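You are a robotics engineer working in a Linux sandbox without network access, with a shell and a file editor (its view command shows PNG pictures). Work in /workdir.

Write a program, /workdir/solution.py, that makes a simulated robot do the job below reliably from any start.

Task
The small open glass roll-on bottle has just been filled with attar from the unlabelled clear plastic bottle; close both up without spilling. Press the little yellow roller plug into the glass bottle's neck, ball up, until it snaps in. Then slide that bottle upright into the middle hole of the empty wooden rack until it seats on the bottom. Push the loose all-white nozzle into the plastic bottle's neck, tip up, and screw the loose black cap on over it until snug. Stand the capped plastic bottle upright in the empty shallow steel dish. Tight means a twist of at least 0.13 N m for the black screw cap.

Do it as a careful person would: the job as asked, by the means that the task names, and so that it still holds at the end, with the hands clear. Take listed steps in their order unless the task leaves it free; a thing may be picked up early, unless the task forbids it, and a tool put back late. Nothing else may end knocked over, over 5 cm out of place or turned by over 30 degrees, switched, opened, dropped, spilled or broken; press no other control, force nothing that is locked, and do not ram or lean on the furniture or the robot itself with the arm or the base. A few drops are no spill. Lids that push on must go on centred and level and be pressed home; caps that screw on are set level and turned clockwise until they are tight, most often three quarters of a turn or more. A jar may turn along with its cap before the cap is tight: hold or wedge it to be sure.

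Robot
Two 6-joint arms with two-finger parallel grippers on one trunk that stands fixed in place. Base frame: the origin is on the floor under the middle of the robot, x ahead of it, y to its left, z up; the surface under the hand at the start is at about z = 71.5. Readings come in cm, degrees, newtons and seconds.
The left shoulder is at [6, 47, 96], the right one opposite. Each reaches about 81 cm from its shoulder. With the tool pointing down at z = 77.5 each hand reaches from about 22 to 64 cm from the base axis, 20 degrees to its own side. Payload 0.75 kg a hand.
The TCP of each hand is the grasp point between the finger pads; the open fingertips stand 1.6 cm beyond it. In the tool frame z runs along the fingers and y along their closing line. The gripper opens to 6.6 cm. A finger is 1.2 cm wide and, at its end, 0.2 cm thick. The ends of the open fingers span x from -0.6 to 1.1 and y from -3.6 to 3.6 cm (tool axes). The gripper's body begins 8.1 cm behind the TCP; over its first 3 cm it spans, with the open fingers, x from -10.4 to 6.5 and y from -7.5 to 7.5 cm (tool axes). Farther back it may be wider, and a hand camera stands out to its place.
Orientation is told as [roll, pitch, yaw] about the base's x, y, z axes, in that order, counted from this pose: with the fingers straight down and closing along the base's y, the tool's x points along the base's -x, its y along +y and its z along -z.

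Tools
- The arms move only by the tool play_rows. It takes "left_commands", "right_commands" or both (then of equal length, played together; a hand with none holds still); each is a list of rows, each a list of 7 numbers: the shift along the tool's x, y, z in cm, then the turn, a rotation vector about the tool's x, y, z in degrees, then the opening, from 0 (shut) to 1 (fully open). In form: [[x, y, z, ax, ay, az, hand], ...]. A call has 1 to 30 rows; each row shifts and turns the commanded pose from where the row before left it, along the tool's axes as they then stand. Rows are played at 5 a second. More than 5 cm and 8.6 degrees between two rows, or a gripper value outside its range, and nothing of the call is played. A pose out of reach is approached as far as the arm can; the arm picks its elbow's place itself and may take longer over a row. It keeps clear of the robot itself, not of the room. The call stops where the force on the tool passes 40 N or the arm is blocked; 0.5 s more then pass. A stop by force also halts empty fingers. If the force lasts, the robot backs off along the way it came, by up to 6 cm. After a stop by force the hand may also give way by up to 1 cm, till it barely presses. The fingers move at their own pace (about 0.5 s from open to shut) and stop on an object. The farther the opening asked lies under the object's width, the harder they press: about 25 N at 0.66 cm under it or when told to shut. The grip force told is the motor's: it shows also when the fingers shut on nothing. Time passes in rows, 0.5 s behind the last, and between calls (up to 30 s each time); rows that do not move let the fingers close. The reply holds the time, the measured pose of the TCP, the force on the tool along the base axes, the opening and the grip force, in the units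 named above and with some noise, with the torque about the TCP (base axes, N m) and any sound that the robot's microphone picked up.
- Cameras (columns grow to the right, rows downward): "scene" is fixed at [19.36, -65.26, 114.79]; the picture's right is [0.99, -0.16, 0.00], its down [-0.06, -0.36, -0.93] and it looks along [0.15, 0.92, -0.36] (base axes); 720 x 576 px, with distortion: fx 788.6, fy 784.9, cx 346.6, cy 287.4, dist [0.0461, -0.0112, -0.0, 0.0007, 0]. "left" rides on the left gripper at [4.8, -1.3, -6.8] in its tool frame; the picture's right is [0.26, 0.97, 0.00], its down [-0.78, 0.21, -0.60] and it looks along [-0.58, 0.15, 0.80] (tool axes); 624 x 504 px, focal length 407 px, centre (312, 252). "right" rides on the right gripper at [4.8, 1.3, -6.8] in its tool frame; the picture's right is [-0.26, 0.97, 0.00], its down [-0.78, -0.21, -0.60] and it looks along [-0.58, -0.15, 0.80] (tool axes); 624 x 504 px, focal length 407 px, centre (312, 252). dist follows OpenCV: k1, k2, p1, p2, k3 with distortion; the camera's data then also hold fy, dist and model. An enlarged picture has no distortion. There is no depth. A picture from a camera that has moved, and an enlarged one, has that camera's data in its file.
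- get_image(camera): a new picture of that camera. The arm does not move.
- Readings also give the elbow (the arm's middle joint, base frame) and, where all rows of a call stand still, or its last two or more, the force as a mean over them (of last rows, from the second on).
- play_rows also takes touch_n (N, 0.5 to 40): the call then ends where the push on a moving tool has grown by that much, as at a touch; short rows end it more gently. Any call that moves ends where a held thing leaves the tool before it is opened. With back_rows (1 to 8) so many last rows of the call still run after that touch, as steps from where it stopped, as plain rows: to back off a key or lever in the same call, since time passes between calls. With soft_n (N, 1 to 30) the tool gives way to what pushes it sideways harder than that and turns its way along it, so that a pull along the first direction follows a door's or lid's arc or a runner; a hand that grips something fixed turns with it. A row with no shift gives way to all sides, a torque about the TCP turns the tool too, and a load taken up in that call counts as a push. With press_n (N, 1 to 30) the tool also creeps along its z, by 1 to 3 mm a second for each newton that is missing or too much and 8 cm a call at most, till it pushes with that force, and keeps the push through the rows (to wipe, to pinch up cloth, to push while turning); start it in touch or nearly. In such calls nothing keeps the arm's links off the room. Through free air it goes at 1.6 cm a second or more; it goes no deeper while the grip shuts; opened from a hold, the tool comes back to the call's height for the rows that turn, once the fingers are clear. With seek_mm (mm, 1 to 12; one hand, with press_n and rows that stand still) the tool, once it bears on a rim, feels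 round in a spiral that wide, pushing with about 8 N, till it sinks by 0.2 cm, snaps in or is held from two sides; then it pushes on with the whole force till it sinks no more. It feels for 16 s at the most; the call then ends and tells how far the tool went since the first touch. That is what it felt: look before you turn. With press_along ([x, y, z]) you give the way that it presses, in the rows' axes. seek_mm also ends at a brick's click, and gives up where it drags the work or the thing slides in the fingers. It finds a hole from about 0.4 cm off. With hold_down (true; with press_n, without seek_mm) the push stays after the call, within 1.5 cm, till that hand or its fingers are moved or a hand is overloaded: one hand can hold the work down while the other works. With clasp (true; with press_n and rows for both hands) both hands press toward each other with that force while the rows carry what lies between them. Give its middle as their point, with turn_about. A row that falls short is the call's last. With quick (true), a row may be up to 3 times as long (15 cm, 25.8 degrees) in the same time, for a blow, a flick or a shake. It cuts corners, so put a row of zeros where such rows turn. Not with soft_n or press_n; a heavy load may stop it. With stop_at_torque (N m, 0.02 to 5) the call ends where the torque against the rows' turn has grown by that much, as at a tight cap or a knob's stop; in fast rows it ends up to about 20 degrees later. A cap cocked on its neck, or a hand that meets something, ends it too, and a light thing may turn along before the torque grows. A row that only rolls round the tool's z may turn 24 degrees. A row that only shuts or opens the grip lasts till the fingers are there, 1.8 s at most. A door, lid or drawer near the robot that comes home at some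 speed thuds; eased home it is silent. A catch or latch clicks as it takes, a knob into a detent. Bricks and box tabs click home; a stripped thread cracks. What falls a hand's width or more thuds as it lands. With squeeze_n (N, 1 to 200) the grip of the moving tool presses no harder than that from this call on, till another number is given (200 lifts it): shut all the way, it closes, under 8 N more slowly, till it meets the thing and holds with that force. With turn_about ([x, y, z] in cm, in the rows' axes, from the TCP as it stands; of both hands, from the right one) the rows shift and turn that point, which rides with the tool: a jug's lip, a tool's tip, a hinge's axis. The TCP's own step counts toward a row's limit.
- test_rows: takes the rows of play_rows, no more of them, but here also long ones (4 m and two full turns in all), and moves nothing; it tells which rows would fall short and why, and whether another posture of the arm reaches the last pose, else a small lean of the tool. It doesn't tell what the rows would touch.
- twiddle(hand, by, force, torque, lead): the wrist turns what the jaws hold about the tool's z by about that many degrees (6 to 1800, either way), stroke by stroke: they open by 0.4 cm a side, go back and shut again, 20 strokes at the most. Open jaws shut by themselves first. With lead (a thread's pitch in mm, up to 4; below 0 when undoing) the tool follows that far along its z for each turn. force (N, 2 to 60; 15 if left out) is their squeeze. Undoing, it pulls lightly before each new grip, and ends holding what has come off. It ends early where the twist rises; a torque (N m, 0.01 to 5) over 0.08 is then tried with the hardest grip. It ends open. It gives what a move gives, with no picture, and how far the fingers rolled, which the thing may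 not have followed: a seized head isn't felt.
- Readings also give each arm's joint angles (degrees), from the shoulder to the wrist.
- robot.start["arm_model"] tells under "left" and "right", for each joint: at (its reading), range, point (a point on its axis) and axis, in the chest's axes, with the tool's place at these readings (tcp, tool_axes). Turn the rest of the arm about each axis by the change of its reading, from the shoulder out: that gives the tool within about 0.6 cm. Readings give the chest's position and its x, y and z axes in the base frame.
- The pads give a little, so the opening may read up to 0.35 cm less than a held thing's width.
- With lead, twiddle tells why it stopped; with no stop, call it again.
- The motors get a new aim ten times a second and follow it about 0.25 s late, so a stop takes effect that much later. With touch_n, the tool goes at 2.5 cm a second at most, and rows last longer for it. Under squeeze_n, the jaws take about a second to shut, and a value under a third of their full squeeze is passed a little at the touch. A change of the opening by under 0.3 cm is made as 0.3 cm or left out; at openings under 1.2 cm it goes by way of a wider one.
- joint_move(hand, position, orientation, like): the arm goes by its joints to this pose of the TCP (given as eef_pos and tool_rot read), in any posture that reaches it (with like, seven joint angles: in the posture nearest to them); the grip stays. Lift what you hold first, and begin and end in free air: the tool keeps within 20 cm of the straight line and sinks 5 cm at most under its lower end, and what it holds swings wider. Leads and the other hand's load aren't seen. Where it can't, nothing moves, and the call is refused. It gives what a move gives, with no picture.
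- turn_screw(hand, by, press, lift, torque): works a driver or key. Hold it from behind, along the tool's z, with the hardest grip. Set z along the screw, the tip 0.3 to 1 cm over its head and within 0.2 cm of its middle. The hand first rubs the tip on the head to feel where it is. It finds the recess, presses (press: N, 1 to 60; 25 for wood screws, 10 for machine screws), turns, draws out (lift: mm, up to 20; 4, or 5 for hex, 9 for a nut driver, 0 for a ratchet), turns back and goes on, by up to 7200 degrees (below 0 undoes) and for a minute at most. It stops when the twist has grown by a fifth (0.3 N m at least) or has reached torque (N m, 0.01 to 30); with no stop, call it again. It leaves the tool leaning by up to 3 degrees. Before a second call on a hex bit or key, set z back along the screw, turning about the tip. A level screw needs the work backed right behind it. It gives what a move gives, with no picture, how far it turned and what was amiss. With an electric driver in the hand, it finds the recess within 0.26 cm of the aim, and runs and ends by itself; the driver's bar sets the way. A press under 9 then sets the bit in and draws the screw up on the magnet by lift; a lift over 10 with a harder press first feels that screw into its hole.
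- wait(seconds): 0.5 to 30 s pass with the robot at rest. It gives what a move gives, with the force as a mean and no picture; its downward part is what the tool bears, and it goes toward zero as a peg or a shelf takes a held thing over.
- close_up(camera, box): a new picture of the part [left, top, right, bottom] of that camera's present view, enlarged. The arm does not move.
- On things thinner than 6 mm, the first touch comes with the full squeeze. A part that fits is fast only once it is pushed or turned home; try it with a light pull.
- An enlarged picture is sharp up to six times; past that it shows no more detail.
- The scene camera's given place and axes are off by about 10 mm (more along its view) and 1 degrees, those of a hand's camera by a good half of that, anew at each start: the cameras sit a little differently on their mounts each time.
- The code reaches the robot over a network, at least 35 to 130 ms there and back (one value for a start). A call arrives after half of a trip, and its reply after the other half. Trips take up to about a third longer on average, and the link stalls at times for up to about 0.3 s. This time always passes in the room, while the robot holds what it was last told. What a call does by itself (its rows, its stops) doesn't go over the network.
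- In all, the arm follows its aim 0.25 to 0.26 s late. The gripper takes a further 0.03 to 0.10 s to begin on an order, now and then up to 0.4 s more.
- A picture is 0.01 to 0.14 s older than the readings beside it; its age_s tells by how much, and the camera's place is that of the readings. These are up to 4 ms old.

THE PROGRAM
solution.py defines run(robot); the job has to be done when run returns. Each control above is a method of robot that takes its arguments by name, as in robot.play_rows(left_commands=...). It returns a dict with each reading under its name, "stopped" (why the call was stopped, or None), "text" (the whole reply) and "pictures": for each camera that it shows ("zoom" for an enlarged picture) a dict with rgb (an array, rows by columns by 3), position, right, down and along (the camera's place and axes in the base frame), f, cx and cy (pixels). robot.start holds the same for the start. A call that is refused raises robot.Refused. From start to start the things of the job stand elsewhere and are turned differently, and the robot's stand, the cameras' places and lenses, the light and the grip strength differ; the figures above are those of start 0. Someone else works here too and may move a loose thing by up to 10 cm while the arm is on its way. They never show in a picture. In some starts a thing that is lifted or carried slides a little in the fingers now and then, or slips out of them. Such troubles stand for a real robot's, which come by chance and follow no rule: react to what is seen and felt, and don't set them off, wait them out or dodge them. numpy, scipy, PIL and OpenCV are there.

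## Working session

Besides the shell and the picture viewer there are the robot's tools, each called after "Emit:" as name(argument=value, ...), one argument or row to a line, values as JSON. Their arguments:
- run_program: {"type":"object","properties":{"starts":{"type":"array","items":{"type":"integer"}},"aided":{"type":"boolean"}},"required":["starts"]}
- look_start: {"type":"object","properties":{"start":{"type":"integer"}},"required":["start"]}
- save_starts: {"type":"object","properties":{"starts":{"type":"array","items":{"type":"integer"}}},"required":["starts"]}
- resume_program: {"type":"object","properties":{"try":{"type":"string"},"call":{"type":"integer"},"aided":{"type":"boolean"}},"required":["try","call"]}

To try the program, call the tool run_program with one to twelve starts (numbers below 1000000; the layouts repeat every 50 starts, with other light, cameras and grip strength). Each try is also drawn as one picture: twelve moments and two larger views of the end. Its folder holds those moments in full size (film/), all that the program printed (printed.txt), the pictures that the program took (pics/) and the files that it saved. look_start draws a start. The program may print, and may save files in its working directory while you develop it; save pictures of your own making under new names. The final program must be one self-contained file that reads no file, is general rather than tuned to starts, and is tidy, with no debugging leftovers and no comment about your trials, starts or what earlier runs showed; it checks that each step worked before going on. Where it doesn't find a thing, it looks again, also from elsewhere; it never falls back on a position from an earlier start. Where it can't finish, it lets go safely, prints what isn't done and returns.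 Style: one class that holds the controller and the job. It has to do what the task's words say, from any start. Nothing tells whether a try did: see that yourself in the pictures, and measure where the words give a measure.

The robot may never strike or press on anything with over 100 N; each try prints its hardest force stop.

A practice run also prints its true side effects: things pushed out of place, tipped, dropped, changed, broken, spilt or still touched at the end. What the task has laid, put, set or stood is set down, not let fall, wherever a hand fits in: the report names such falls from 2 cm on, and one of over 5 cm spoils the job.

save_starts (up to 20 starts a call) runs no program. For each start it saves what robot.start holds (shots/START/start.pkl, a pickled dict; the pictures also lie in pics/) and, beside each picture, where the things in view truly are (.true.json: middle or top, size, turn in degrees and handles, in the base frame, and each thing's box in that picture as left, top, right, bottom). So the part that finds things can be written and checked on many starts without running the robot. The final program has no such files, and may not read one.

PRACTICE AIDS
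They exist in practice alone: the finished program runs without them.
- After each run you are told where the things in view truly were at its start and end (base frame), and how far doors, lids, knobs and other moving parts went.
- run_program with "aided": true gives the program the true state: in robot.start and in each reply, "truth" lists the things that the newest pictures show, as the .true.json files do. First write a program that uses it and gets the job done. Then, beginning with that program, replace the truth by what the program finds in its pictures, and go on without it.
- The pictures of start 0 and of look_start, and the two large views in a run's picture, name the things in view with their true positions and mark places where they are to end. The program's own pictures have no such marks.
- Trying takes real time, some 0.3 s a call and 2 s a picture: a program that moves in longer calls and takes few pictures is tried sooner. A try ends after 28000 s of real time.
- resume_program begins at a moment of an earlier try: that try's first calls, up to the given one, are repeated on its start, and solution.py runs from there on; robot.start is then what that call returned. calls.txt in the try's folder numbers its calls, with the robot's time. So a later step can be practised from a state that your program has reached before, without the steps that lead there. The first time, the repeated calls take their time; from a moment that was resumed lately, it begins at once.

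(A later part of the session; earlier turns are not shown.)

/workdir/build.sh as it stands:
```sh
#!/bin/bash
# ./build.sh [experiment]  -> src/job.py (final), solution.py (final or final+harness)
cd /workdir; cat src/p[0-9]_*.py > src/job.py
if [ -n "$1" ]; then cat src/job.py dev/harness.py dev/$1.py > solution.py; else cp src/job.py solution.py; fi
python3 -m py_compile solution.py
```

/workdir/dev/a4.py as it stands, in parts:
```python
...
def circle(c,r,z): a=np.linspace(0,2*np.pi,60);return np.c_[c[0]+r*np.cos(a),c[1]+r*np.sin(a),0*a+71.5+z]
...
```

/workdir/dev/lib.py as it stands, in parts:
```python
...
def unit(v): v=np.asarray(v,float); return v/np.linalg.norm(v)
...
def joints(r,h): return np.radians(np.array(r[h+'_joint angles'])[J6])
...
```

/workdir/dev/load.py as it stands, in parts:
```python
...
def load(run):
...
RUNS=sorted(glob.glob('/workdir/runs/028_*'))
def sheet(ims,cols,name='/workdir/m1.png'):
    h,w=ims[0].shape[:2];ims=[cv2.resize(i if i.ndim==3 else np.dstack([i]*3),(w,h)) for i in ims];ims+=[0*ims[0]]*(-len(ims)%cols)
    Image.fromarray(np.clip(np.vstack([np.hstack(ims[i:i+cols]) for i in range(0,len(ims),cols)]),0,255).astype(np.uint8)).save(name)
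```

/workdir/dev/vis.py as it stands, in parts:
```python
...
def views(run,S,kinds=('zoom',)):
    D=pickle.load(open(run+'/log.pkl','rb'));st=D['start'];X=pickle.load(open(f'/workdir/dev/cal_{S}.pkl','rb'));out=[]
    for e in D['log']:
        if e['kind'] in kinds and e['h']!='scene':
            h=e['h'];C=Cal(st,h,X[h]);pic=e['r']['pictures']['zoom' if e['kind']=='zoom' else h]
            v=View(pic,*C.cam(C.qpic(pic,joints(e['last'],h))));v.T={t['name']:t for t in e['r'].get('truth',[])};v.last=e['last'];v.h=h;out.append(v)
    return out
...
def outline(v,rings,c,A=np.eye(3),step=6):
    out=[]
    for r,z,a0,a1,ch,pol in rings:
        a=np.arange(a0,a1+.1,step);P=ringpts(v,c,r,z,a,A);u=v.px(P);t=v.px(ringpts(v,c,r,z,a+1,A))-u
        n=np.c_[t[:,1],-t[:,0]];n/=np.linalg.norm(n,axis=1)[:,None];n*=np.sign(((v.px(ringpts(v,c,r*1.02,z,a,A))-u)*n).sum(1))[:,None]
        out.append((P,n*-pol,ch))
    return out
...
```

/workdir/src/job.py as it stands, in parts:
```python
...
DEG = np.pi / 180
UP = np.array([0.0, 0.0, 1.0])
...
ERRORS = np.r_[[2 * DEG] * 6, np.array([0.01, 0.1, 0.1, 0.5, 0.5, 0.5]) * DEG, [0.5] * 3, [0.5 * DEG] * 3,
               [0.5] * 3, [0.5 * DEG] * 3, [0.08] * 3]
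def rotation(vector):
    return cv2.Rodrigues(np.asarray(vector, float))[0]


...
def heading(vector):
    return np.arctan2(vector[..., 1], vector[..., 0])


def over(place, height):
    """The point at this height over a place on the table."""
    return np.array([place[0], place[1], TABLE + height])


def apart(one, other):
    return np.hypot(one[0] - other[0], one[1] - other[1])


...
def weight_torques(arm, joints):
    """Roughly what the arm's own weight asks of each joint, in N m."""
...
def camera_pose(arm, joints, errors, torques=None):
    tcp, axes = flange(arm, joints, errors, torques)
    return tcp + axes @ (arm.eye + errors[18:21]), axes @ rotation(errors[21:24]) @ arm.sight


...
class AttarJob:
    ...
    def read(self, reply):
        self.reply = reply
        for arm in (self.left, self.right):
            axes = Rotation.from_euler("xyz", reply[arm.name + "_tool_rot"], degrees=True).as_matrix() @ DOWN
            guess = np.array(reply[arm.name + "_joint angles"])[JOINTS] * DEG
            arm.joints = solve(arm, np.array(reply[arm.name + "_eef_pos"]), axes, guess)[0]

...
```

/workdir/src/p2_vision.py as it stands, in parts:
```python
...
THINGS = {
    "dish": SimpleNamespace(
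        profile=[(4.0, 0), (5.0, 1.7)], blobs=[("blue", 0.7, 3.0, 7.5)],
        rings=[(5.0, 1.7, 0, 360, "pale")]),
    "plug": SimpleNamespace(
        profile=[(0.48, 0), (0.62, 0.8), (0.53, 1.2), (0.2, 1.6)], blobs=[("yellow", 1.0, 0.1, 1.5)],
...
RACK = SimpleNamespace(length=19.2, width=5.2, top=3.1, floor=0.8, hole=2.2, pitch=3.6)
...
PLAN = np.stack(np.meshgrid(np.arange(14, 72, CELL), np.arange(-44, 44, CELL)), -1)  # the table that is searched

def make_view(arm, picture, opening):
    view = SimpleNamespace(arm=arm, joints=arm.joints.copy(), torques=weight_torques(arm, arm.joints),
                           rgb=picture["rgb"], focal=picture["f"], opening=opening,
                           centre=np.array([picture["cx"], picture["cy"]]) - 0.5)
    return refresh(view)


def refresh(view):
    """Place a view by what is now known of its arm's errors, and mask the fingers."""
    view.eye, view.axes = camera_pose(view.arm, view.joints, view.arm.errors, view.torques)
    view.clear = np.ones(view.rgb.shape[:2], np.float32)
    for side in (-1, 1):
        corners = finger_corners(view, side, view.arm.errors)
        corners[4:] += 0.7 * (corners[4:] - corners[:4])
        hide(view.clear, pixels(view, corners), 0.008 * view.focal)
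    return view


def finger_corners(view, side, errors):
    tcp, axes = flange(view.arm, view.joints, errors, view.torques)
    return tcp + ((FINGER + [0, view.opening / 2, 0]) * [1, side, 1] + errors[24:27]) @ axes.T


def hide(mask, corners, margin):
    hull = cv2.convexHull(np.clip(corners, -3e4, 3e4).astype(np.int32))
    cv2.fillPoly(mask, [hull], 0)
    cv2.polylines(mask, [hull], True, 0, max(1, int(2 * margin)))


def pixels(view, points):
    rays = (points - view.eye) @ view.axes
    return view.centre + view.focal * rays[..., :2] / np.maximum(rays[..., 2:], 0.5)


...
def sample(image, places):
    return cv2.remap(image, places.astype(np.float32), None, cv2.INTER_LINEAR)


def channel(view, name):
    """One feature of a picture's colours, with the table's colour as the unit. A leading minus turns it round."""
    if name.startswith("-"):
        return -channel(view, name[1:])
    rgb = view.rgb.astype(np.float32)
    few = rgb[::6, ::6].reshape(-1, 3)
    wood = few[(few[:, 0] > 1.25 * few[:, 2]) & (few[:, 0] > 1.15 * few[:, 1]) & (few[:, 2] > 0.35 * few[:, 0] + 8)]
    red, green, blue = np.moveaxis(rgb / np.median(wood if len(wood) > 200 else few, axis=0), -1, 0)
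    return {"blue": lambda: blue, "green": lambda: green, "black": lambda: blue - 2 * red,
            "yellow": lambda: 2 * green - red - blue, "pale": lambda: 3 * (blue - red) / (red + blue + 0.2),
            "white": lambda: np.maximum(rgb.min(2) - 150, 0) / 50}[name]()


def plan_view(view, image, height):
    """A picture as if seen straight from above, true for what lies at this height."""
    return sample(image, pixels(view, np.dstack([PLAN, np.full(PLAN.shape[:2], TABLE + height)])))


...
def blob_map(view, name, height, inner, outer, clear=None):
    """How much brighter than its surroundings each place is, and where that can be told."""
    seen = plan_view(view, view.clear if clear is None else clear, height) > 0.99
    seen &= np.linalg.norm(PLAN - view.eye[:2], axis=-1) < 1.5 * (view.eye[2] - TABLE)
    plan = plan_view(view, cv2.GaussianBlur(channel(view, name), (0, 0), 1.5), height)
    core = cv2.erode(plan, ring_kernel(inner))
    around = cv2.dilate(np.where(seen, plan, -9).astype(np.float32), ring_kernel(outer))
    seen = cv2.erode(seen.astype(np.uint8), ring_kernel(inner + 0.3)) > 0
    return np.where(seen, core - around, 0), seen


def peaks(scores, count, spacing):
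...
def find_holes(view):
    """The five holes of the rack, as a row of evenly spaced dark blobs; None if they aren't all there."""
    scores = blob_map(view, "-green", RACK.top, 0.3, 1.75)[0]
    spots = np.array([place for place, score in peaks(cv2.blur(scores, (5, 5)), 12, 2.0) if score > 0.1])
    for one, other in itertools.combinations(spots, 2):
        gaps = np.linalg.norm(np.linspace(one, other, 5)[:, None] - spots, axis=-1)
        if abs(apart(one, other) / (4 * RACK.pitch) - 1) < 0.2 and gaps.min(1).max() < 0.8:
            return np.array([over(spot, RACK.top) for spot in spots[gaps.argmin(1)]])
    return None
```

View /workdir/m1.png

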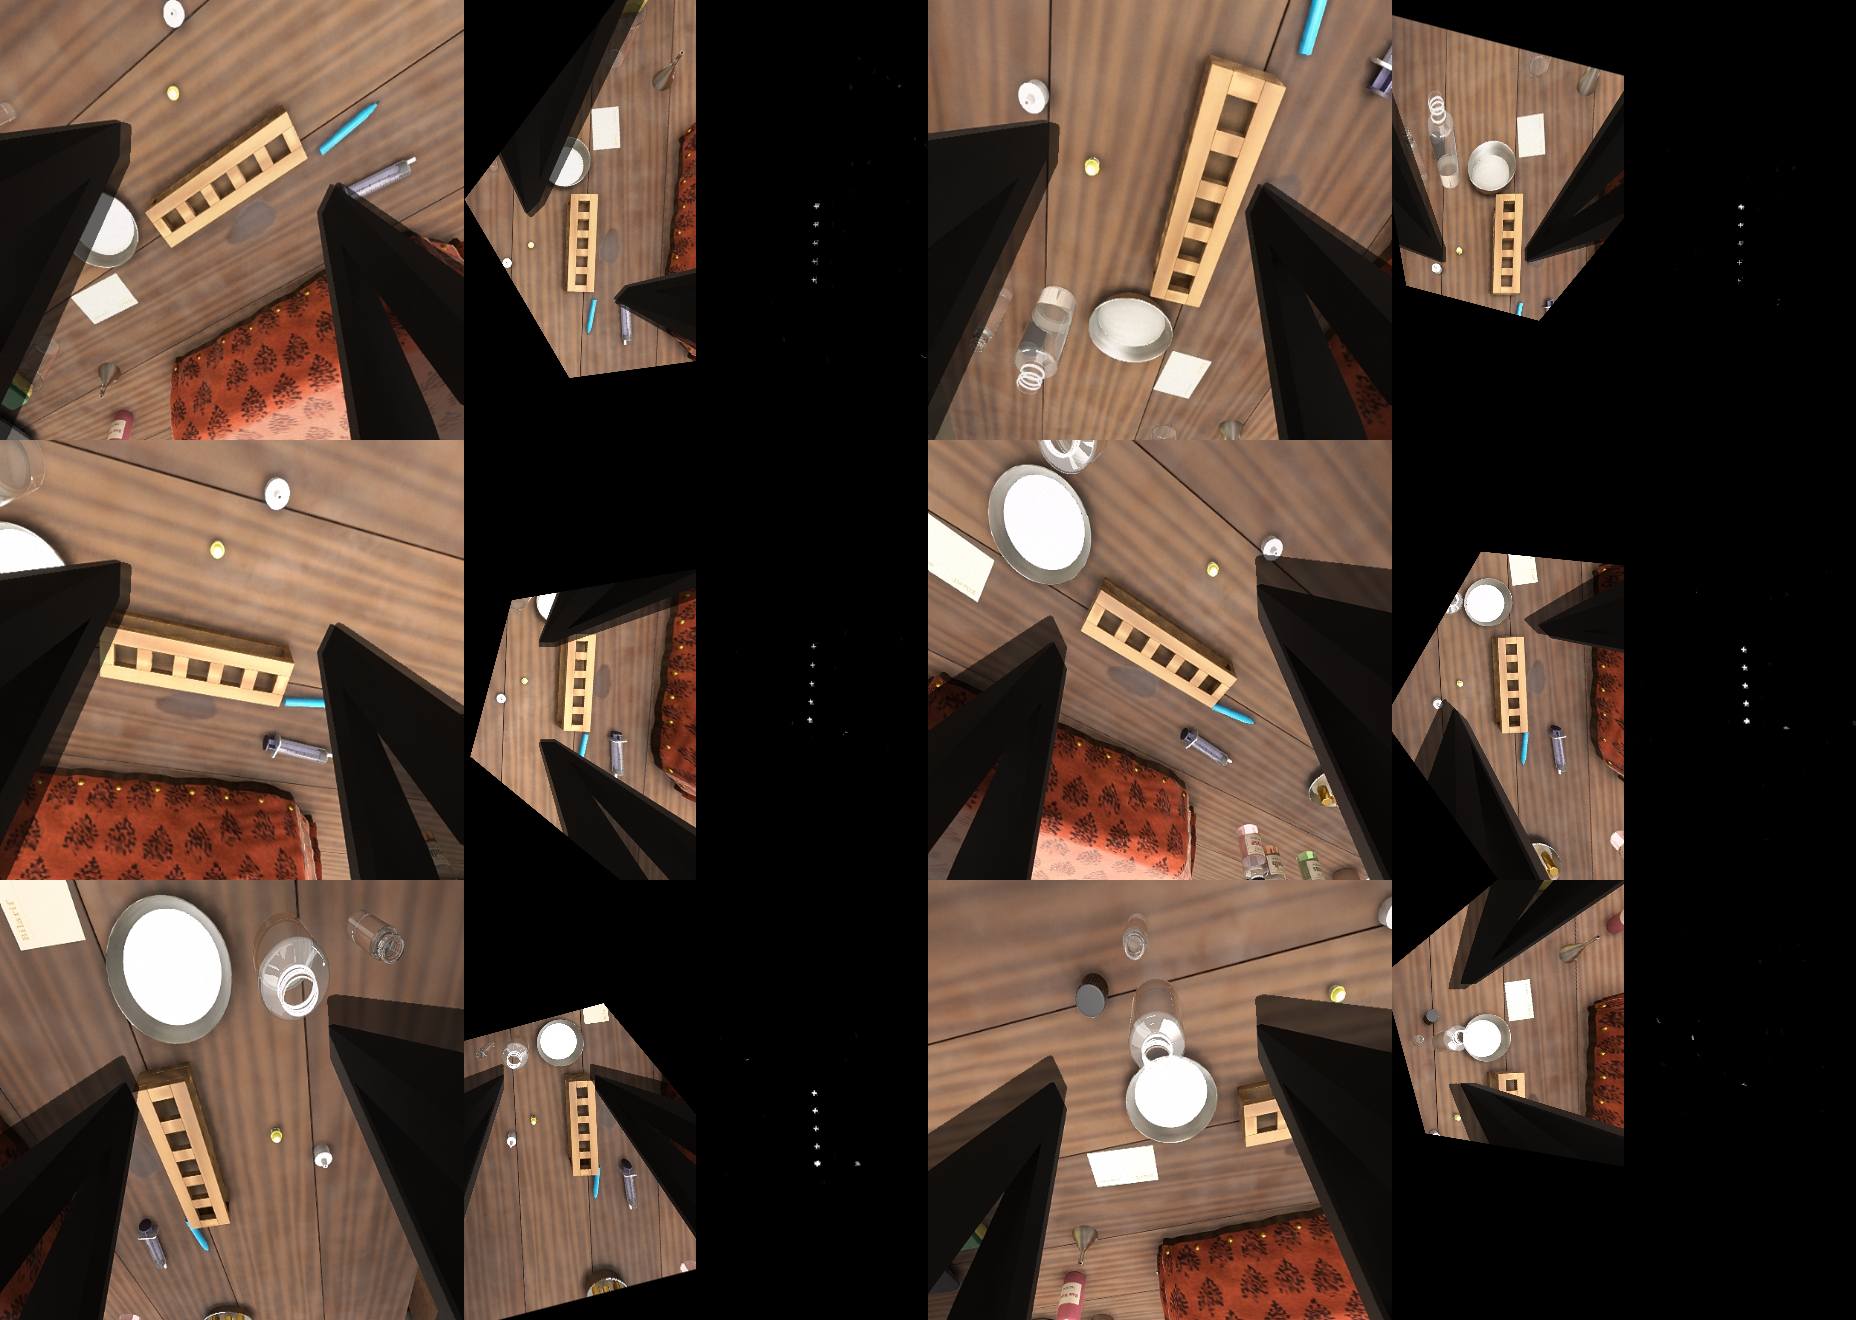

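```bash
cd /workdir && python3 - <<'EOF'
s=open('src/p2_vision.py').read()
a=s.index('def make_view'); b=s.index('def refresh')
s=s[:a]+'''def make_view(arm, picture, opening):
    few = picture["rgb"][::6, ::6].reshape(-1, 3).astype(np.float32)
    wood = few[(few[:, 0] > 1.25 * few[:, 2]) & (few[:, 0] > 1.15 * few[:, 1]) & (few[:, 2] > 0.35 * few[:, 0] + 8)]
    return refresh(SimpleNamespace(
        arm=arm, joints=arm.joints.copy(), torques=weight_torques(arm, arm.joints), opening=opening, sightings=[],
        rgb=picture["rgb"], wood=np.median(wood if len(wood) > 200 else few, axis=0), focal=picture["f"],
        centre=np.array([picture["cx"], picture["cy"]]) - 0.5))


'''+s[b:]
a=s.index('def channel'); b=s.index('def plan_view')
s=s[:a]+'''def channel(view, name, blur, window=np.s_[:, :]):
    """One feature of a picture's colours, with the table's colour as the unit. A leading minus turns it round."""
    if name.startswith("-"):
        return -channel(view, name[1:], blur, window)
    rgb = cv2.GaussianBlur(view.rgb[window].astype(np.float32), (0, 0), blur)
    red, green, blue = np.moveaxis(rgb / view.wood, -1, 0)
    return {"blue": lambda: blue, "green": lambda: green, "black": lambda: blue - 2 * red,
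            "yellow": lambda: 2 * green - red - blue, "pale": lambda: 3 * (blue - red) / (red + blue + 0.2),
            "white": lambda: np.maximum(rgb.min(2) - 150, 0) / 50}[name]()


'''+s[b:]
s=s.replace('cv2.GaussianBlur(channel(view, name), (0, 0), 1.5)','channel(view, name, 1.5)').replace('if score > 0.1]','if score > 0.04]').replace('RACK.top, 0.3, 1.75','RACK.top, 0.2, 1.8')
s+='''

# ---------------------------------------------------------------- outlines
# An outline is a list of strokes: (points along a line, channel), brighter on the left as the camera sees it.


def ring_outline(view, rings, foot, axes=np.eye(3)):
    facing = heading((view.eye - foot) @ axes)
    strokes = []
    for radius, height, first, last, name in rings:
        angles = facing + np.arange(first, last + 1, 6) * DEG
        strokes.append((foot + np.c_[radius * np.cos(angles), radius * np.sin(angles), height + 0 * angles] @ axes.T,
                        name))
    return strokes


def hole_outline(middle, yaw):
    corners = RACK.hole / 2 * np.array([[1, 1, 0], [-1, 1, 0], [-1, -1, 0], [1, -1, 0]]) @ rotation(UP * yaw).T
    return [(middle + np.linspace(one, other, 13)[1:-1], "-green")
            for one, other in zip(corners, np.roll(corners, -1, axis=0))]


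def finger_outline(view, side):
    corners = finger_corners(view, side, view.arm.errors)
    corners[4:] = corners[:4] + 0.4 * (corners[4:] - corners[:4])
    edge = corners[[4, 0, 1, 2, 6][::side]]
    return [(np.linspace(one, other, 4 + int(10 * np.linalg.norm(other - one))), "-green")
            for one, other in zip(edge, edge[1:])]


def match(view, outline, reach, masked=True):
    """Shift an outline by up to so many cm till it lies on the picture's edges.
    Returns the shift in pixels, how well it fits (0 to 1) and the share of it that is in sight."""
    scale = view.focal / np.linalg.norm(outline[0][0][0] - view.eye)
    lines = [pixels(view, points) for points, _ in outline]
    spots = np.vstack([(line[1:] + line[:-1]) / 2 for line in lines])
    lefts = np.vstack([np.diff(line, axis=0)[:, ::-1] * [1, -1] for line in lines])
    lefts /= np.linalg.norm(lefts, axis=1)[:, None] + 1e-9
    names = np.concatenate([[name] * (len(points) - 1) for points, name in outline])
    shift, reach, coarse = np.zeros(2), reach * scale, np.clip(0.04 * scale, 1.0, 3.5)
    corner = np.maximum(spots.min(0) - reach - 20, 0).astype(int)
    end = np.minimum(spots.max(0) + reach + 20, view.arm.size).astype(int)
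    if np.any(end - corner < 20):
        return shift, 0.0, 0.0
    window = np.s_[corner[1]:end[1], corner[0]:end[0]]
    for blur, step in ((coarse, coarse), (1.0, 0.3 * coarse), (1.0, 0.08 * coarse)):
        steps = step * np.arange(-int(reach / step), int(reach / step) + 1)
        shifts = shift + np.stack(np.meshgrid(steps, steps), -1).reshape(-1, 1, 2)
        seen = sample(view.clear if masked else np.ones_like(view.clear), spots + shift[None, None])[0] > 0.99
        fits = np.zeros(len(shifts))
        for name in set(names[seen]):
            image, part = channel(view, name, blur, window), seen & (names == name)
            places, across = spots[part] + shifts - corner, lefts[part] * blur
            rise = sample(image, places + across) - sample(image, places - across)
            fits += (rise / (np.abs(rise) + 0.15)).sum(1) / seen.sum()
        shift, reach = shifts[fits.argmax(), 0], 1.3 * step
    return shift, fits.max(), seen.mean()


def sight(view, name, outline, offset, point, reach, least):
    """Note where in a view a point of a thing lies, if its outline is there."""
    shift, fit, share = match(view, outline, reach, masked=name != "finger")
    if fit > least and share > 0.9:
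        view.sightings.append((name, np.array(offset, float), pixels(view, point) + shift))


# ---------------------------------------------------------------- calibration


def placed(place, offset):
    """A point of a thing that stands at x, y and yaw on the table."""
    return over(place, 0) + rotation(UP * place[2]) @ offset


def calibrate(arms, views, places, loss):
    """Fit the arms' errors and the things' places to all sightings. Returns the usual miss in pixels."""
    first = np.r_[np.ravel([arm.errors / ERRORS for arm in arms]), np.ravel(list(places.values()))]
    count = len(arms) * len(ERRORS)

    def unpack(values):
        return (dict(zip([arm.name for arm in arms], values[:count].reshape(len(arms), -1) * ERRORS)),
                dict(zip(places, values[count:].reshape(-1, 3))))

    def misses(values):
        errors, trial = unpack(values)
        found = [values[:count], 0.01 * (values - first)[count:]]
        for view in filter(lambda view: view.sightings, views):
            own = errors[view.arm.name]
            view.eye, view.axes = camera_pose(view.arm, view.joints, own, view.torques)
            points = [finger_corners(view, offset[1], own)[1] if name == "finger" else placed(trial[name], offset)
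                      for name, offset, _ in view.sightings]
            found.append((pixels(view, np.array(points)) - [pixel for _, _, pixel in view.sightings]).ravel() / 0.5)
        return np.concatenate(found)

    result = least_squares(misses, first, loss=loss, f_scale=2.5, x_scale="jac", ftol=1e-3, max_nfev=25)
    errors, fitted = unpack(result.x)
    places.update(fitted)
    for arm in arms:
        arm.errors = errors[arm.name]
    for view in views:
        refresh(view)
    return 0.5 * np.median(np.abs(result.fun[len(first):]))


def sight_holes(view, holes, reach):
    yaw = heading(holes[-1] - holes[0])
    for index, hole in enumerate(holes):
        sight(view, "rack", hole_outline(hole, yaw), [(index - 2) * RACK.pitch, 0, RACK.top], hole, reach, 0.4)


def sight_fingers(views, reach):
    """The fingers stand still in an arm's views, so the views' median shows them on a plain ground."""
    blend = SimpleNamespace(**vars(views[0]))
    blend.rgb = np.percentile([view.rgb for view in views], 70, axis=0)
    for side in (-1, 1):
        tip = finger_corners(blend, side, blend.arm.errors)[1]
        sight(blend, "finger", finger_outline(blend, side), [0, side, 0], tip, reach, 0.3)


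def vote(views, name, others):
    """Likely places of a thing, best first: where it stands out in most views, apart from the other things."""
    total, count = np.zeros(PLAN.shape[:2]), np.zeros(PLAN.shape[:2])
    for view in views:
        clear = view.clear.copy()
        for other, place in others.items():
            hide(clear, pixels(view, solid(other, place)), 3)
        for blob in THINGS[name].blobs:
            scores, seen = blob_map(view, *blob, clear)
            total += seen * np.clip(cv2.dilate(scores, np.ones((3, 3))), 0, 0.6) / 0.6
            count += seen
    return peaks(total / (count + 2), 3, 3.0)


def solid(name, place):
    """Points on a thing's surface that span it."""
    if name == "rack":
        return np.array([placed(place, np.array(corner) * [RACK.length / 2, RACK.width / 2, RACK.top])
                         for corner in itertools.product((-1, 1), (-1, 1), (0, 1))])
    return np.array([over(place, height) + radius * np.array([np.cos(angle), np.sin(angle), 0])
                     for radius, height in THINGS[name].profile for angle in np.arange(12) * np.pi / 6])
'''
open('src/p2_vision.py','w').write(s)
EOF
./build.sh x_survey; cat > dev/t2.py <<'EOF'
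from load import *
def boot(job,V):
    arms=[job.left,job.right];places={}
    for v in V:
        h=find_holes(v)
        if h is None: continue
        if h[4,1]<h[0,1]: h=h[::-1]
        places.setdefault('rack',np.r_[h[2,:2],heading(h[4]-h[0])]);sight_holes(v,h,.5)
    for a in arms: sight_fingers([v for v in V if v.arm is a],1.3)
    n=sum(len(v.sightings) for v in V);t=time.time();m=calibrate(arms,V,places,'soft_l1');print('  n',n,'miss %.2f'%m,'%.1fs'%(time.time()-t))
    return places
if __name__=='__main__':
  for r in RUNS:
    R,job,V=load(r);print(r[-3:]);P=boot(job,V);print('  rack',P['rack']-np.r_[R.c('rack')[:2],np.pi/2]);t=time.time()
    for n in THINGS:
        c=vote(V,n,P);P[n]=np.r_[c[0][0],0];print('  ',n,' '.join('%.1f:%.2f'%(apart(p,R.c(n)),s) for p,s in c))
    print('%.1fs'%(time.time()-t))
    pickle.dump((R,job,V,P),open(r+'/boot.pkl','wb')) if 0 else 0
EOF
cd dev && timeout 570 python3 t2.py | paste - - - - - - - - - - | sed 's/\t */ /g'
```

```text
100 n 49 miss 0.18 2.3s rack [-1.08  0.97  0.01] dish 2.1:0.85 36.2:0.10 3.2:0.07 plug 1.6:0.72 28.8:0.25 28.6:0.21 nozzle 1.6:0.82 25.0:0.13 19.3:0.11 cap 0.8:0.60 40.9:0.29 23.5:0.25 plastic 41.1:0.44 1.6:0.40 41.0:0.33 glass 1.3:0.29 5.8:0.26 39.2:0.25 2.0s
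104 n 44 miss 0.06 2.3s rack [-0.22  0.55  0.01] dish 0.8:0.79 34.9:0.13 3.4:0.05 plug 0.6:0.79 30.4:0.22 31.5:0.19 nozzle 0.4:0.87 25.4:0.18 22.0:0.12 cap 0.0:0.56 41.2:0.31 50.8:0.18 plastic 0.3:0.42 26.0:0.34 30.2:0.33 glass 37.1:0.25 29.0:0.25 41.7:0.25 1.9s
108 n 37 miss 0.05 1.8s rack [-0.07  0.3   0.  ] dish 0.4:0.80 26.3:0.33 3.1:0.09 plug 0.4:0.70 27.4:0.05 40.9:0.05 nozzle 0.4:0.83 25.8:0.17 20.0:0.11 cap 0.2:0.57 38.1:0.33 30.6:0.19 plastic 36.4:0.46 0.4:0.41 29.1:0.33 glass 33.3:0.20 24.5:0.19 0.4:0.18 1.9s
116 n 53 miss 0.05 2.3s rack [0.34 0.03 0.01] dish 1.3:0.33 32.0:0.10 1.9:0.09 plug 0.2:0.69 30.9:0.18 33.9:0.16 nozzle 0.6:0.86 26.2:0.15 12.7:0.08 cap 0.6:0.57 17.4:0.33 41.2:0.22 plastic 0.4:0.59 42.7:0.33 45.0:0.29 glass 31.7:0.33 0.6:0.14 36.1:0.11 1.9s
128 n 39 miss 0.04 1.7s rack [-0.13 -0.25 -0.02] dish 1.1:0.78 2.5:0.06 29.6:0.05 plug 0.4:0.70 16.5:0.17 17.7:0.15 nozzle 0.6:0.86 25.8:0.15 11.9:0.07 cap 0.4:0.51 38.0:0.26 47.6:0.14 plastic 1.1:0.44 41.3:0.33 34.6:0.33 glass 37.9:0.31 0.6:0.22 33.1:0.17 1.9s
129 n 43 miss 0.22 2.2s rack [ 0.78  0.59 -0.  ] dish 1.4:0.51 1.8:0.14 29.9:0.05 plug 0.9:0.47 18.7:0.24 34.2:0.14 nozzle 1.0:0.70 25.2:0.17 27.9:0.08 cap 1.0:0.55 41.8:0.28 39.7:0.12 plastic 0.9:0.52 36.5:0.40 41.6:0.33 glass 8.7:0.25 0.9:0.16 14.7:0.12 1.9s
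135 n 44 miss 0.05 1.8s rack [-0.2  0.1 -0. ] dish 1.5:0.77 2.6:0.14 31.8:0.06 plug 0.6:0.78 19.6:0.14 17.4:0.10 nozzle 0.2:0.80 25.8:0.18 26.7:0.11 cap 0.3:0.57 19.2:0.33 41.1:0.33 plastic 0.5:0.54 11.8:0.38 20.0:0.33 glass 46.2:0.27 0.4:0.16 15.3:0.15 1.8s
139 n 44 miss 0.18 2.3s rack [-0.3   0.24  0.  ] dish 1.7:0.81 2.6:0.14 34.4:0.05 plug 0.6:0.73 17.6:0.23 16.5:0.20 nozzle 0.7:0.83 19.9:0.16 18.3:0.14 cap 0.4:0.61 38.2:0.35 40.8:0.20 plastic 0.5:0.57 34.2:0.44 31.9:0.33 glass 31.6:0.22 0.7:0.19 34.0:0.13 1.8s
140 n 42 miss 0.04 2.0s rack [ 0.33  0.06 -0.  ] dish 0.1:0.80 3.0:0.05 25.7:0.03 plug 0.0:0.76 18.4:0.17 30.5:0.17 nozzle 0.2:0.83 14.1:0.16 25.8:0.16 cap 0.4:0.49 38.4:0.20 41.2:0.19 plastic 0.6:0.63 34.9:0.34 35.0:0.33 glass 44.2:0.33 0.3:0.22 20.3:0.14 1.9s
142 n 43 miss 0.05 1.3s rack [-0.32 -0.01  0.01] dish 0.9:0.82 34.2:0.10 30.1:0.08 plug 0.8:0.72 17.6:0.31 30.5:0.24 nozzle 0.6:0.83 31.4:0.24 26.2:0.14 cap 0.4:0.54 40.7:0.32 32.6:0.17 plastic 0.6:0.55 14.5:0.34 18.7:0.33 glass 16.6:0.33 53.5:0.23 0.4:0.17 1.9s
145 n 48 miss 0.05 2.3s rack [ 0.46 -0.18 -0.01] dish 1.4:0.37 39.8:0.19 33.5:0.15 plug 0.2:0.69 18.3:0.19 31.1:0.17 nozzle 0.6:0.86 26.0:0.14 20.3:0.09 cap 0.6:0.60 38.5:0.24 41.1:0.17 plastic 30.6:0.33 21.7:0.33 54.6:0.33 glass 33.8:0.33 0.2:0.27 22.2:0.25 1.8s
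147 n 47 miss 0.38 2.1s rack [1.18 1.91 0.01] dish 1.2:0.83 4.2:0.16 12.2:0.08 plug 2.0:0.79 20.0:0.16 32.6:0.15 nozzle 1.6:0.85 24.2:0.15 12.9:0.10 cap 2.4:0.55 41.4:0.12 43.2:0.12 plastic 2.0:0.49 15.4:0.40 35.2:0.33 glass 25.8:0.20 1.4:0.17 44.0:0.15 1.8s
```

```bash
cd /workdir && cat >> src/p2_vision.py <<'EOF'


def sight_thing(view, name, place, reach, least=0.4):
    rings, foot = THINGS[name].rings, over(place, 0)
    offset = UP * np.mean([ring[1] for ring in rings])
    sight(view, name, ring_outline(view, rings, foot), offset, foot + offset, reach, least)
EOF
./build.sh x_survey; cat > dev/t3.py <<'EOF'
from t2 import *
LM=('plug','nozzle','cap','dish')
def full(job,V,say=print):
    arms=[job.left,job.right];P=boot(job,V)
    for n in ('dish','plug','nozzle','cap'): P[n]=np.r_[vote(V,n,P)[0][0],0]
    for reach,loss in((1.2,'soft_l1'),(.4,'cauchy')):
        for v in V:
            v.sightings=[];sight_holes(v,[placed(P['rack'],[k*3.6,0,3.1]) for k in range(-2,3)],reach)
            for n in LM: sight_thing(v,n,P[n],reach)
        for a in arms: sight_fingers([v for v in V if v.arm is a],.3)
        t=time.time();m=calibrate(arms,V,P,loss);say('  n',sum(len(v.sightings) for v in V),'miss %.2f'%m,'%.1fs'%(time.time()-t))
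    return P
def align(P,R):
    A=np.array([P[n][:2] for n in('rack',)+LM]);B=np.array([R.c(n)[:2] for n in('rack',)+LM]);a,b=A-A.mean(0),B-B.mean(0)
    th=np.arctan2((a[:,0]*b[:,1]-a[:,1]*b[:,0]).sum(),(a*b).sum());M=rotation(UP*th)[:2,:2]
    return lambda p:(np.array(p)[:2]-B.mean(0))@M+A.mean(0)
def drawo(v,o,im):
    for pts,_ in o:
        for u in pixels(v,pts): cv2.circle(im,tuple((u*16).astype(int)),12,(255,0,0),-1,cv2.LINE_AA,4)
def crop(v,p,span,o=(),n=120):
    u=pixels(v,p);k=n/(span*v.focal/np.linalg.norm(p-v.eye));w=SimpleNamespace(**vars(v));w.focal=v.focal*k;w.centre=(v.centre-u)*k+n/2
    im=cv2.warpAffine(v.rgb,np.array([[k,0,n/2-u[0]*k],[0,k,n/2-u[1]*k]]),(n,n),flags=cv2.INTER_CUBIC);drawo(w,o,im);return im
def loadcal(r):
    R,job,V=load(r);e,P=pickle.load(open(r+'/cal.pkl','rb'));job.left.errors,job.right.errors=e
    for v in V: refresh(v)
    return R,job,V,P,align(P,R)
if __name__=='__main__':
  for r in RUNS[int(sys.argv[1])::int(sys.argv[2])]:
    R,job,V=load(r);print(r[-3:]);P=full(job,V);T=align(P,R);pickle.dump(([job.left.errors,job.right.errors],P),open(r+'/cal.pkl','wb'))
    for n in P:
        E=np.array([pixels(v,placed(P[n],o))-u for v in V for m,o,u in v.sightings if m==n]);e=np.linalg.norm(E,axis=1)
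        print('  %s %s n%d med%.2f out%d'%(n,P[n][:2]-T(R.c(n)),len(e),np.median(e),(e>1.5).sum()))
    print('  fingers',job.left.errors[24:],job.right.errors[24:],sum(m=='finger' for v in V for m,o,u in v.sightings))
EOF
cd dev; export OMP_NUM_THREADS=1; (python3 t3.py 0 2 > /tmp/a.txt & python3 t3.py 1 2 > /tmp/b.txt; wait); cat /tmp/a.txt /tmp/b.txt | paste - - - - - - - - - - | sed 's/\t */ /g'
```

```text
100 n 49 miss 0.18 2.4s n 103 miss 0.15 3.4s n 106 miss 0.14 1.3s rack [-0.    0.01] n58 med0.18 out0 dish [0.01 0.  ] n8 med0.34 out0 plug [-0.01 -0.05] n15 med1.62 out8 nozzle [0.01 0.03] n11 med0.29 out0 cap [-0.    0.01] n10 med0.32 out0 fingers [ 0.16 -0.05  0.03] [ 0.07  0.12 -0.01] 4
108 n 37 miss 0.05 1.8s n 100 miss 0.17 3.0s n 97 miss 0.14 2.0s rack [-0.    0.01] n49 med0.15 out0 dish [-0.   -0.01] n8 med0.31 out0 plug [ 0.02 -0.01] n14 med1.33 out5 nozzle [-0.01  0.01] n11 med0.44 out0 cap [-0. -0.] n11 med0.31 out0 fingers [ 0.1 -0.   0. ] [-0.02  0.05  0.01] 4
128 n 39 miss 0.04 1.8s n 103 miss 0.16 3.9s n 101 miss 0.13 1.1s rack [-0.  0.] n55 med0.17 out0 dish [-0.02 -0.  ] n5 med0.32 out0 plug [-0.   -0.04] n15 med1.65 out9 nozzle [0.   0.01] n12 med0.34 out0 cap [0.02 0.03] n10 med0.28 out0 fingers [ 0.03 -0.08  0.03] [0.06 0.   0.02] 4
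135 n 44 miss 0.05 2.1s n 101 miss 0.17 3.2s n 102 miss 0.15 1.0s rack [-0.01  0.01] n59 med0.19 out0 dish [ 0.02 -0.01] n5 med0.25 out0 plug [-0.01 -0.04] n14 med1.84 out9 nozzle [0.01 0.01] n12 med0.43 out2 cap [-0.01  0.02] n8 med0.28 out0 fingers [ 0.09 -0.07  0.01] [ 0.08  0.09 -0.  ] 4
140 n 42 miss 0.04 2.1s n 104 miss 0.14 2.8s n 104 miss 0.12 1.0s rack [-0.01  0.02] n58 med0.15 out0 dish [ 0.01 -0.02] n9 med0.33 out0 plug [ 0. -0.] n14 med1.61 out8 nozzle [0.   0.03] n11 med0.43 out1 cap [-0.01 -0.02] n8 med0.29 out0 fingers [ 0.1  -0.01  0.04] [-0.  0. -0.] 4
145 n 48 miss 0.05 2.3s n 106 miss 0.16 3.1s n 105 miss 0.14 2.3s rack [-0.01 -0.  ] n61 med0.17 out0 dish [0.02 0.03] n3 med0.68 out0 plug [ 0.02 -0.04] n16 med1.93 out10 nozzle [0.   0.01] n12 med0.37 out0 cap [-0.03 -0.01] n9 med0.41 out0 fingers [ 0.01 -0.08 -0.01] [0.14 0.07 0.  ] 4
104 n 44 miss 0.06 2.4s n 106 miss 0.14 1.8s n 107 miss 0.13 0.8s rack [-0.01  0.01] n58 med0.13 out0 dish [ 0.01 -0.  ] n9 med0.46 out0 plug [ 0.02 -0.02] n15 med1.43 out7 nozzle [-0.01  0.01] n13 med0.47 out0 cap [-0.01  0.  ] n8 med0.34 out0 fingers [ 0.1  -0.06  0.01] [ 0.    0.11 -0.03] 4
116 n 53 miss 0.05 2.4s n 105 miss 0.14 2.6s n 106 miss 0.14 2.1s rack [0.02 0.01] n61 med0.20 out0 dish [0.   0.01] n4 med0.40 out0 plug [-0.02 -0.04] n15 med1.50 out7 nozzle [0.01 0.02] n13 med0.32 out0 cap [-0. -0.] n9 med0.25 out0 fingers [ 0.09 -0.    0.04] [-0.11  0.02 -0.04] 4
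129 n 43 miss 0.22 2.3s n 98 miss 0.15 3.0s n 100 miss 0.14 1.0s rack [-0.01  0.01] n59 med0.18 out0 dish [ 0.   -0.01] n5 med0.34 out0 plug [ 0.02 -0.03] n11 med1.80 out8 nozzle [-0.01  0.02] n11 med0.39 out0 cap [-0.    0.01] n10 med0.31 out0 fingers [ 0.11 -0.11  0.06] [ 0.02  0.03 -0.  ] 4
139 n 44 miss 0.18 2.5s n 100 miss 0.17 2.5s n 101 miss 0.15 1.0s rack [-0.    0.01] n54 med0.20 out0 dish [-0.   -0.01] n8 med0.33 out0 plug [-0.   -0.02] n14 med1.57 out8 nozzle [0.   0.03] n10 med0.48 out0 cap [ 0.   -0.01] n11 med0.32 out0 fingers [-0.02  0.04  0.02] [ 0.09 -0.12 -0.01] 4
142 n 43 miss 0.05 1.6s n 105 miss 0.14 2.2s n 105 miss 0.12 1.1s rack [-0.    0.01] n59 med0.16 out0 dish [-0.01 -0.  ] n8 med0.31 out0 plug [ 0.   -0.02] n14 med1.11 out3 nozzle [0.   0.01] n11 med0.35 out0 cap [0.01 0.01] n9 med0.22 out0 fingers [0.09 0.08 0.05] [-0.09 -0.09 -0.04] 4
147 n 47 miss 0.38 2.3s n 103 miss 0.13 3.6s n 105 miss 0.11 0.8s rack [-0.    0.02] n57 med0.15 out0 dish [ 0.01 -0.03] n8 med0.31 out0 plug [ 0.01 -0.01] n15 med1.19 out7 nozzle [-0.01  0.02] n11 med0.44 out0 cap [-0.01 -0.01] n10 med0.22 out0 fingers [0.13 0.05 0.01] [-0.03  0.01 -0.  ] 4
```

```bash
cd /workdir/dev && cat > t4.py <<'EOF'
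from t3 import *
ims=[]
for r in (RUNS[0],RUNS[4]):
  R,job,V,P,T=loadcal(r)
  for n,h,span in(('plug',.8,2.6),('nozzle',1,3.6),('plastic',6,11),('glass',4,8)):
    row=[]
    for v in V:
        f=over(T(R.c(n)),0);u=pixels(v,f+UP*h)
        if sample(v.clear,u[None,None])[0,0]>.9: row.append(crop(v,f+UP*h,span,ring_outline(v,THINGS[n].rings,f) if n in('plug','nozzle') else (),170))
    ims+=(row+[0*row[0]]*11)[:11]
sheet(ims,11)
EOF
python3 t4.py
```

```text
(no output)
```

View /workdir/m1.png

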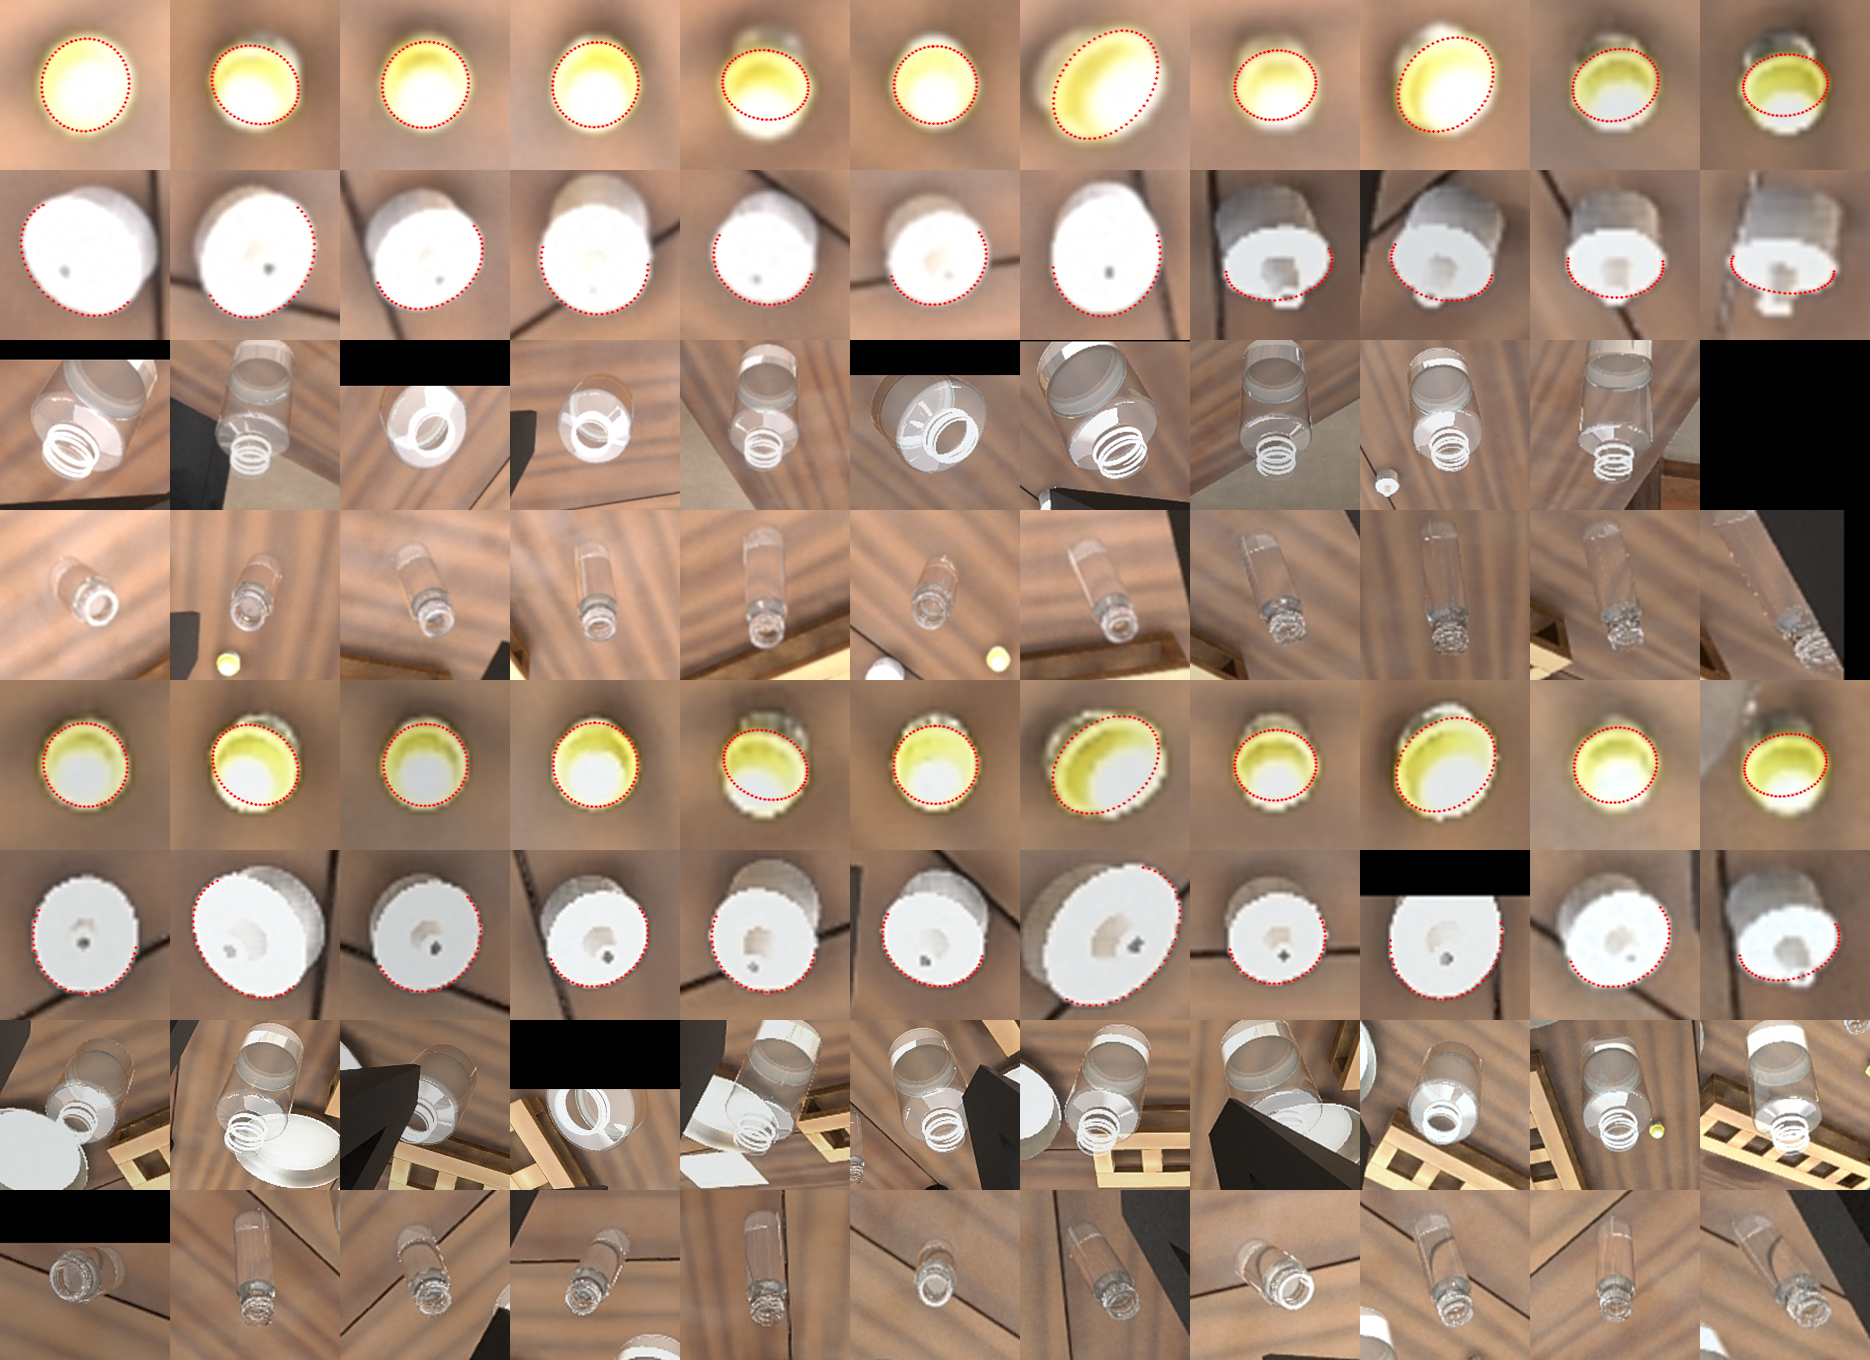

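```bash
cd /workdir/dev && cat > t5.py <<'EOF'
from t3 import *
C={'plastic':[[("pale",7.4,1.6,4.2)],[("blue",8.3,1.05,3.6)],[("blue",7.95,1.08,3.6)],[("pale",7.95,1.08,3.8)]],
   'glass':[[("pale",5.8,.4,1.7)],[("pale",5.6,.5,1.7)],[("pale",6.0,.2,1.5)],[("pale",6.2,.5,1.5)]]}
PR=[[(0.62,0.8,-120,120,'green')],[(0.62,0.76,-70,70,'yellow'),(.43,1.35,130,230,'green')],[(0.62,0.8,-100,100,'yellow')]]
for r in RUNS[int(sys.argv[1])::2]:
    R,job,V,P,T=loadcal(r);out=[]
    for rings in PR:
        f=over(T(R.c('plug')),0);E=[match(v,ring_outline(v,rings,f),.3) for v in V];E=np.array([[np.linalg.norm(s),q] for s,q,sh in E if sh>.9]);out.append('%.2f/%.2f/%.2f'%(np.median(E[:,0]),E[:,0].max(),E[:,1].min()))
    for n in C:
        out.append('|')
        for bl in C[n]:
            tot=0;cnt=0
            for v in V:
                clear=v.clear.copy()
                for o,p in P.items():
                    if o in ('rack','dish') : continue
                    hide(clear,pixels(v,solid(o,p)),3)
                s,seen=blob_map(v,*bl[0],clear);tot=tot+seen*np.clip(s/(.2 if n=='glass' else .5),0,1);cnt=cnt+seen
            S=tot/(cnt+3);d=np.linalg.norm(PLAN-T(R.c(n)),axis=-1);out.append('%.2f/%.2f'%(S[d<.5].max(),S[d>2.5].max()))
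        P[n]=np.r_[T(R.c(n)),0]
    print(r[-3:],*out)
EOF
export OMP_NUM_THREADS=1; (python3 t5.py 0 > /tmp/a.txt & python3 t5.py 1 > /tmp/b.txt; wait); cat /tmp/a.txt /tmp/b.txt
```

```text
100 0.63/1.71/0.73 0.46/0.81/0.59 0.53/2.22/0.58 | 0.14/0.25 0.36/0.25 0.48/0.25 0.26/0.25 | 0.49/0.12 0.32/0.10 0.38/0.24 0.17/0.10
108 0.48/2.41/0.69 0.51/1.04/0.67 0.36/1.20/0.65 | 0.01/0.25 0.26/0.39 0.36/0.39 0.13/0.40 | 0.28/0.40 0.19/0.08 0.29/0.18 0.10/0.04
128 0.41/1.22/0.75 0.58/1.59/0.70 0.38/1.20/0.67 | 0.08/0.25 0.13/0.25 0.27/0.25 0.13/0.25 | 0.39/0.23 0.31/0.10 0.44/0.19 0.14/0.08
135 0.55/1.13/0.75 0.39/0.82/0.70 0.39/1.73/0.65 | 0.14/0.25 0.40/0.25 0.50/0.25 0.25/0.25 | 0.35/0.25 0.27/0.13 0.35/0.25 0.20/0.12
140 0.52/1.78/0.72 0.46/1.52/0.71 0.38/0.70/0.67 | 0.06/0.23 0.38/0.25 0.49/0.25 0.17/0.25 | 0.36/0.21 0.26/0.17 0.35/0.25 0.10/0.20
145 0.50/2.16/0.74 0.55/1.41/0.68 0.60/2.46/0.64 | 0.07/0.25 0.25/0.25 0.40/0.25 0.18/0.25 | 0.51/0.22 0.34/0.16 0.47/0.19 0.18/0.13
104 0.39/1.00/0.79 0.30/0.73/0.77 0.22/0.90/0.74 | 0.04/0.24 0.17/0.25 0.22/0.25 0.15/0.25 | 0.36/0.20 0.21/0.17 0.36/0.20 0.05/0.12
116 0.27/2.67/0.74 0.45/2.01/0.65 0.56/2.21/0.57 | 0.17/0.25 0.26/0.25 0.45/0.25 0.26/0.25 | 0.21/0.20 0.18/0.13 0.19/0.20 0.12/0.10
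129 0.55/3.64/0.20 0.56/1.33/0.30 0.78/3.04/0.21 | 0.22/0.25 0.40/0.25 0.51/0.25 0.30/0.25 | 0.34/0.25 0.23/0.18 0.36/0.25 0.10/0.06
139 0.46/2.17/0.76 0.50/1.08/0.72 0.51/1.03/0.67 | 0.13/0.25 0.40/0.25 0.67/0.25 0.39/0.25 | 0.22/0.25 0.11/0.10 0.30/0.25 0.08/0.10
142 0.68/1.74/0.75 0.53/1.18/0.68 0.38/0.76/0.66 | 0.16/0.24 0.50/0.25 0.50/0.25 0.13/0.24 | 0.31/0.20 0.23/0.13 0.26/0.25 0.10/0.11
147 0.42/1.27/0.77 0.33/1.00/0.70 0.47/1.14/0.73 | 0.20/0.23 0.52/0.25 0.63/0.25 0.36/0.25 | 0.20/0.22 0.15/0.18 0.18/0.25 0.10/0.10
```

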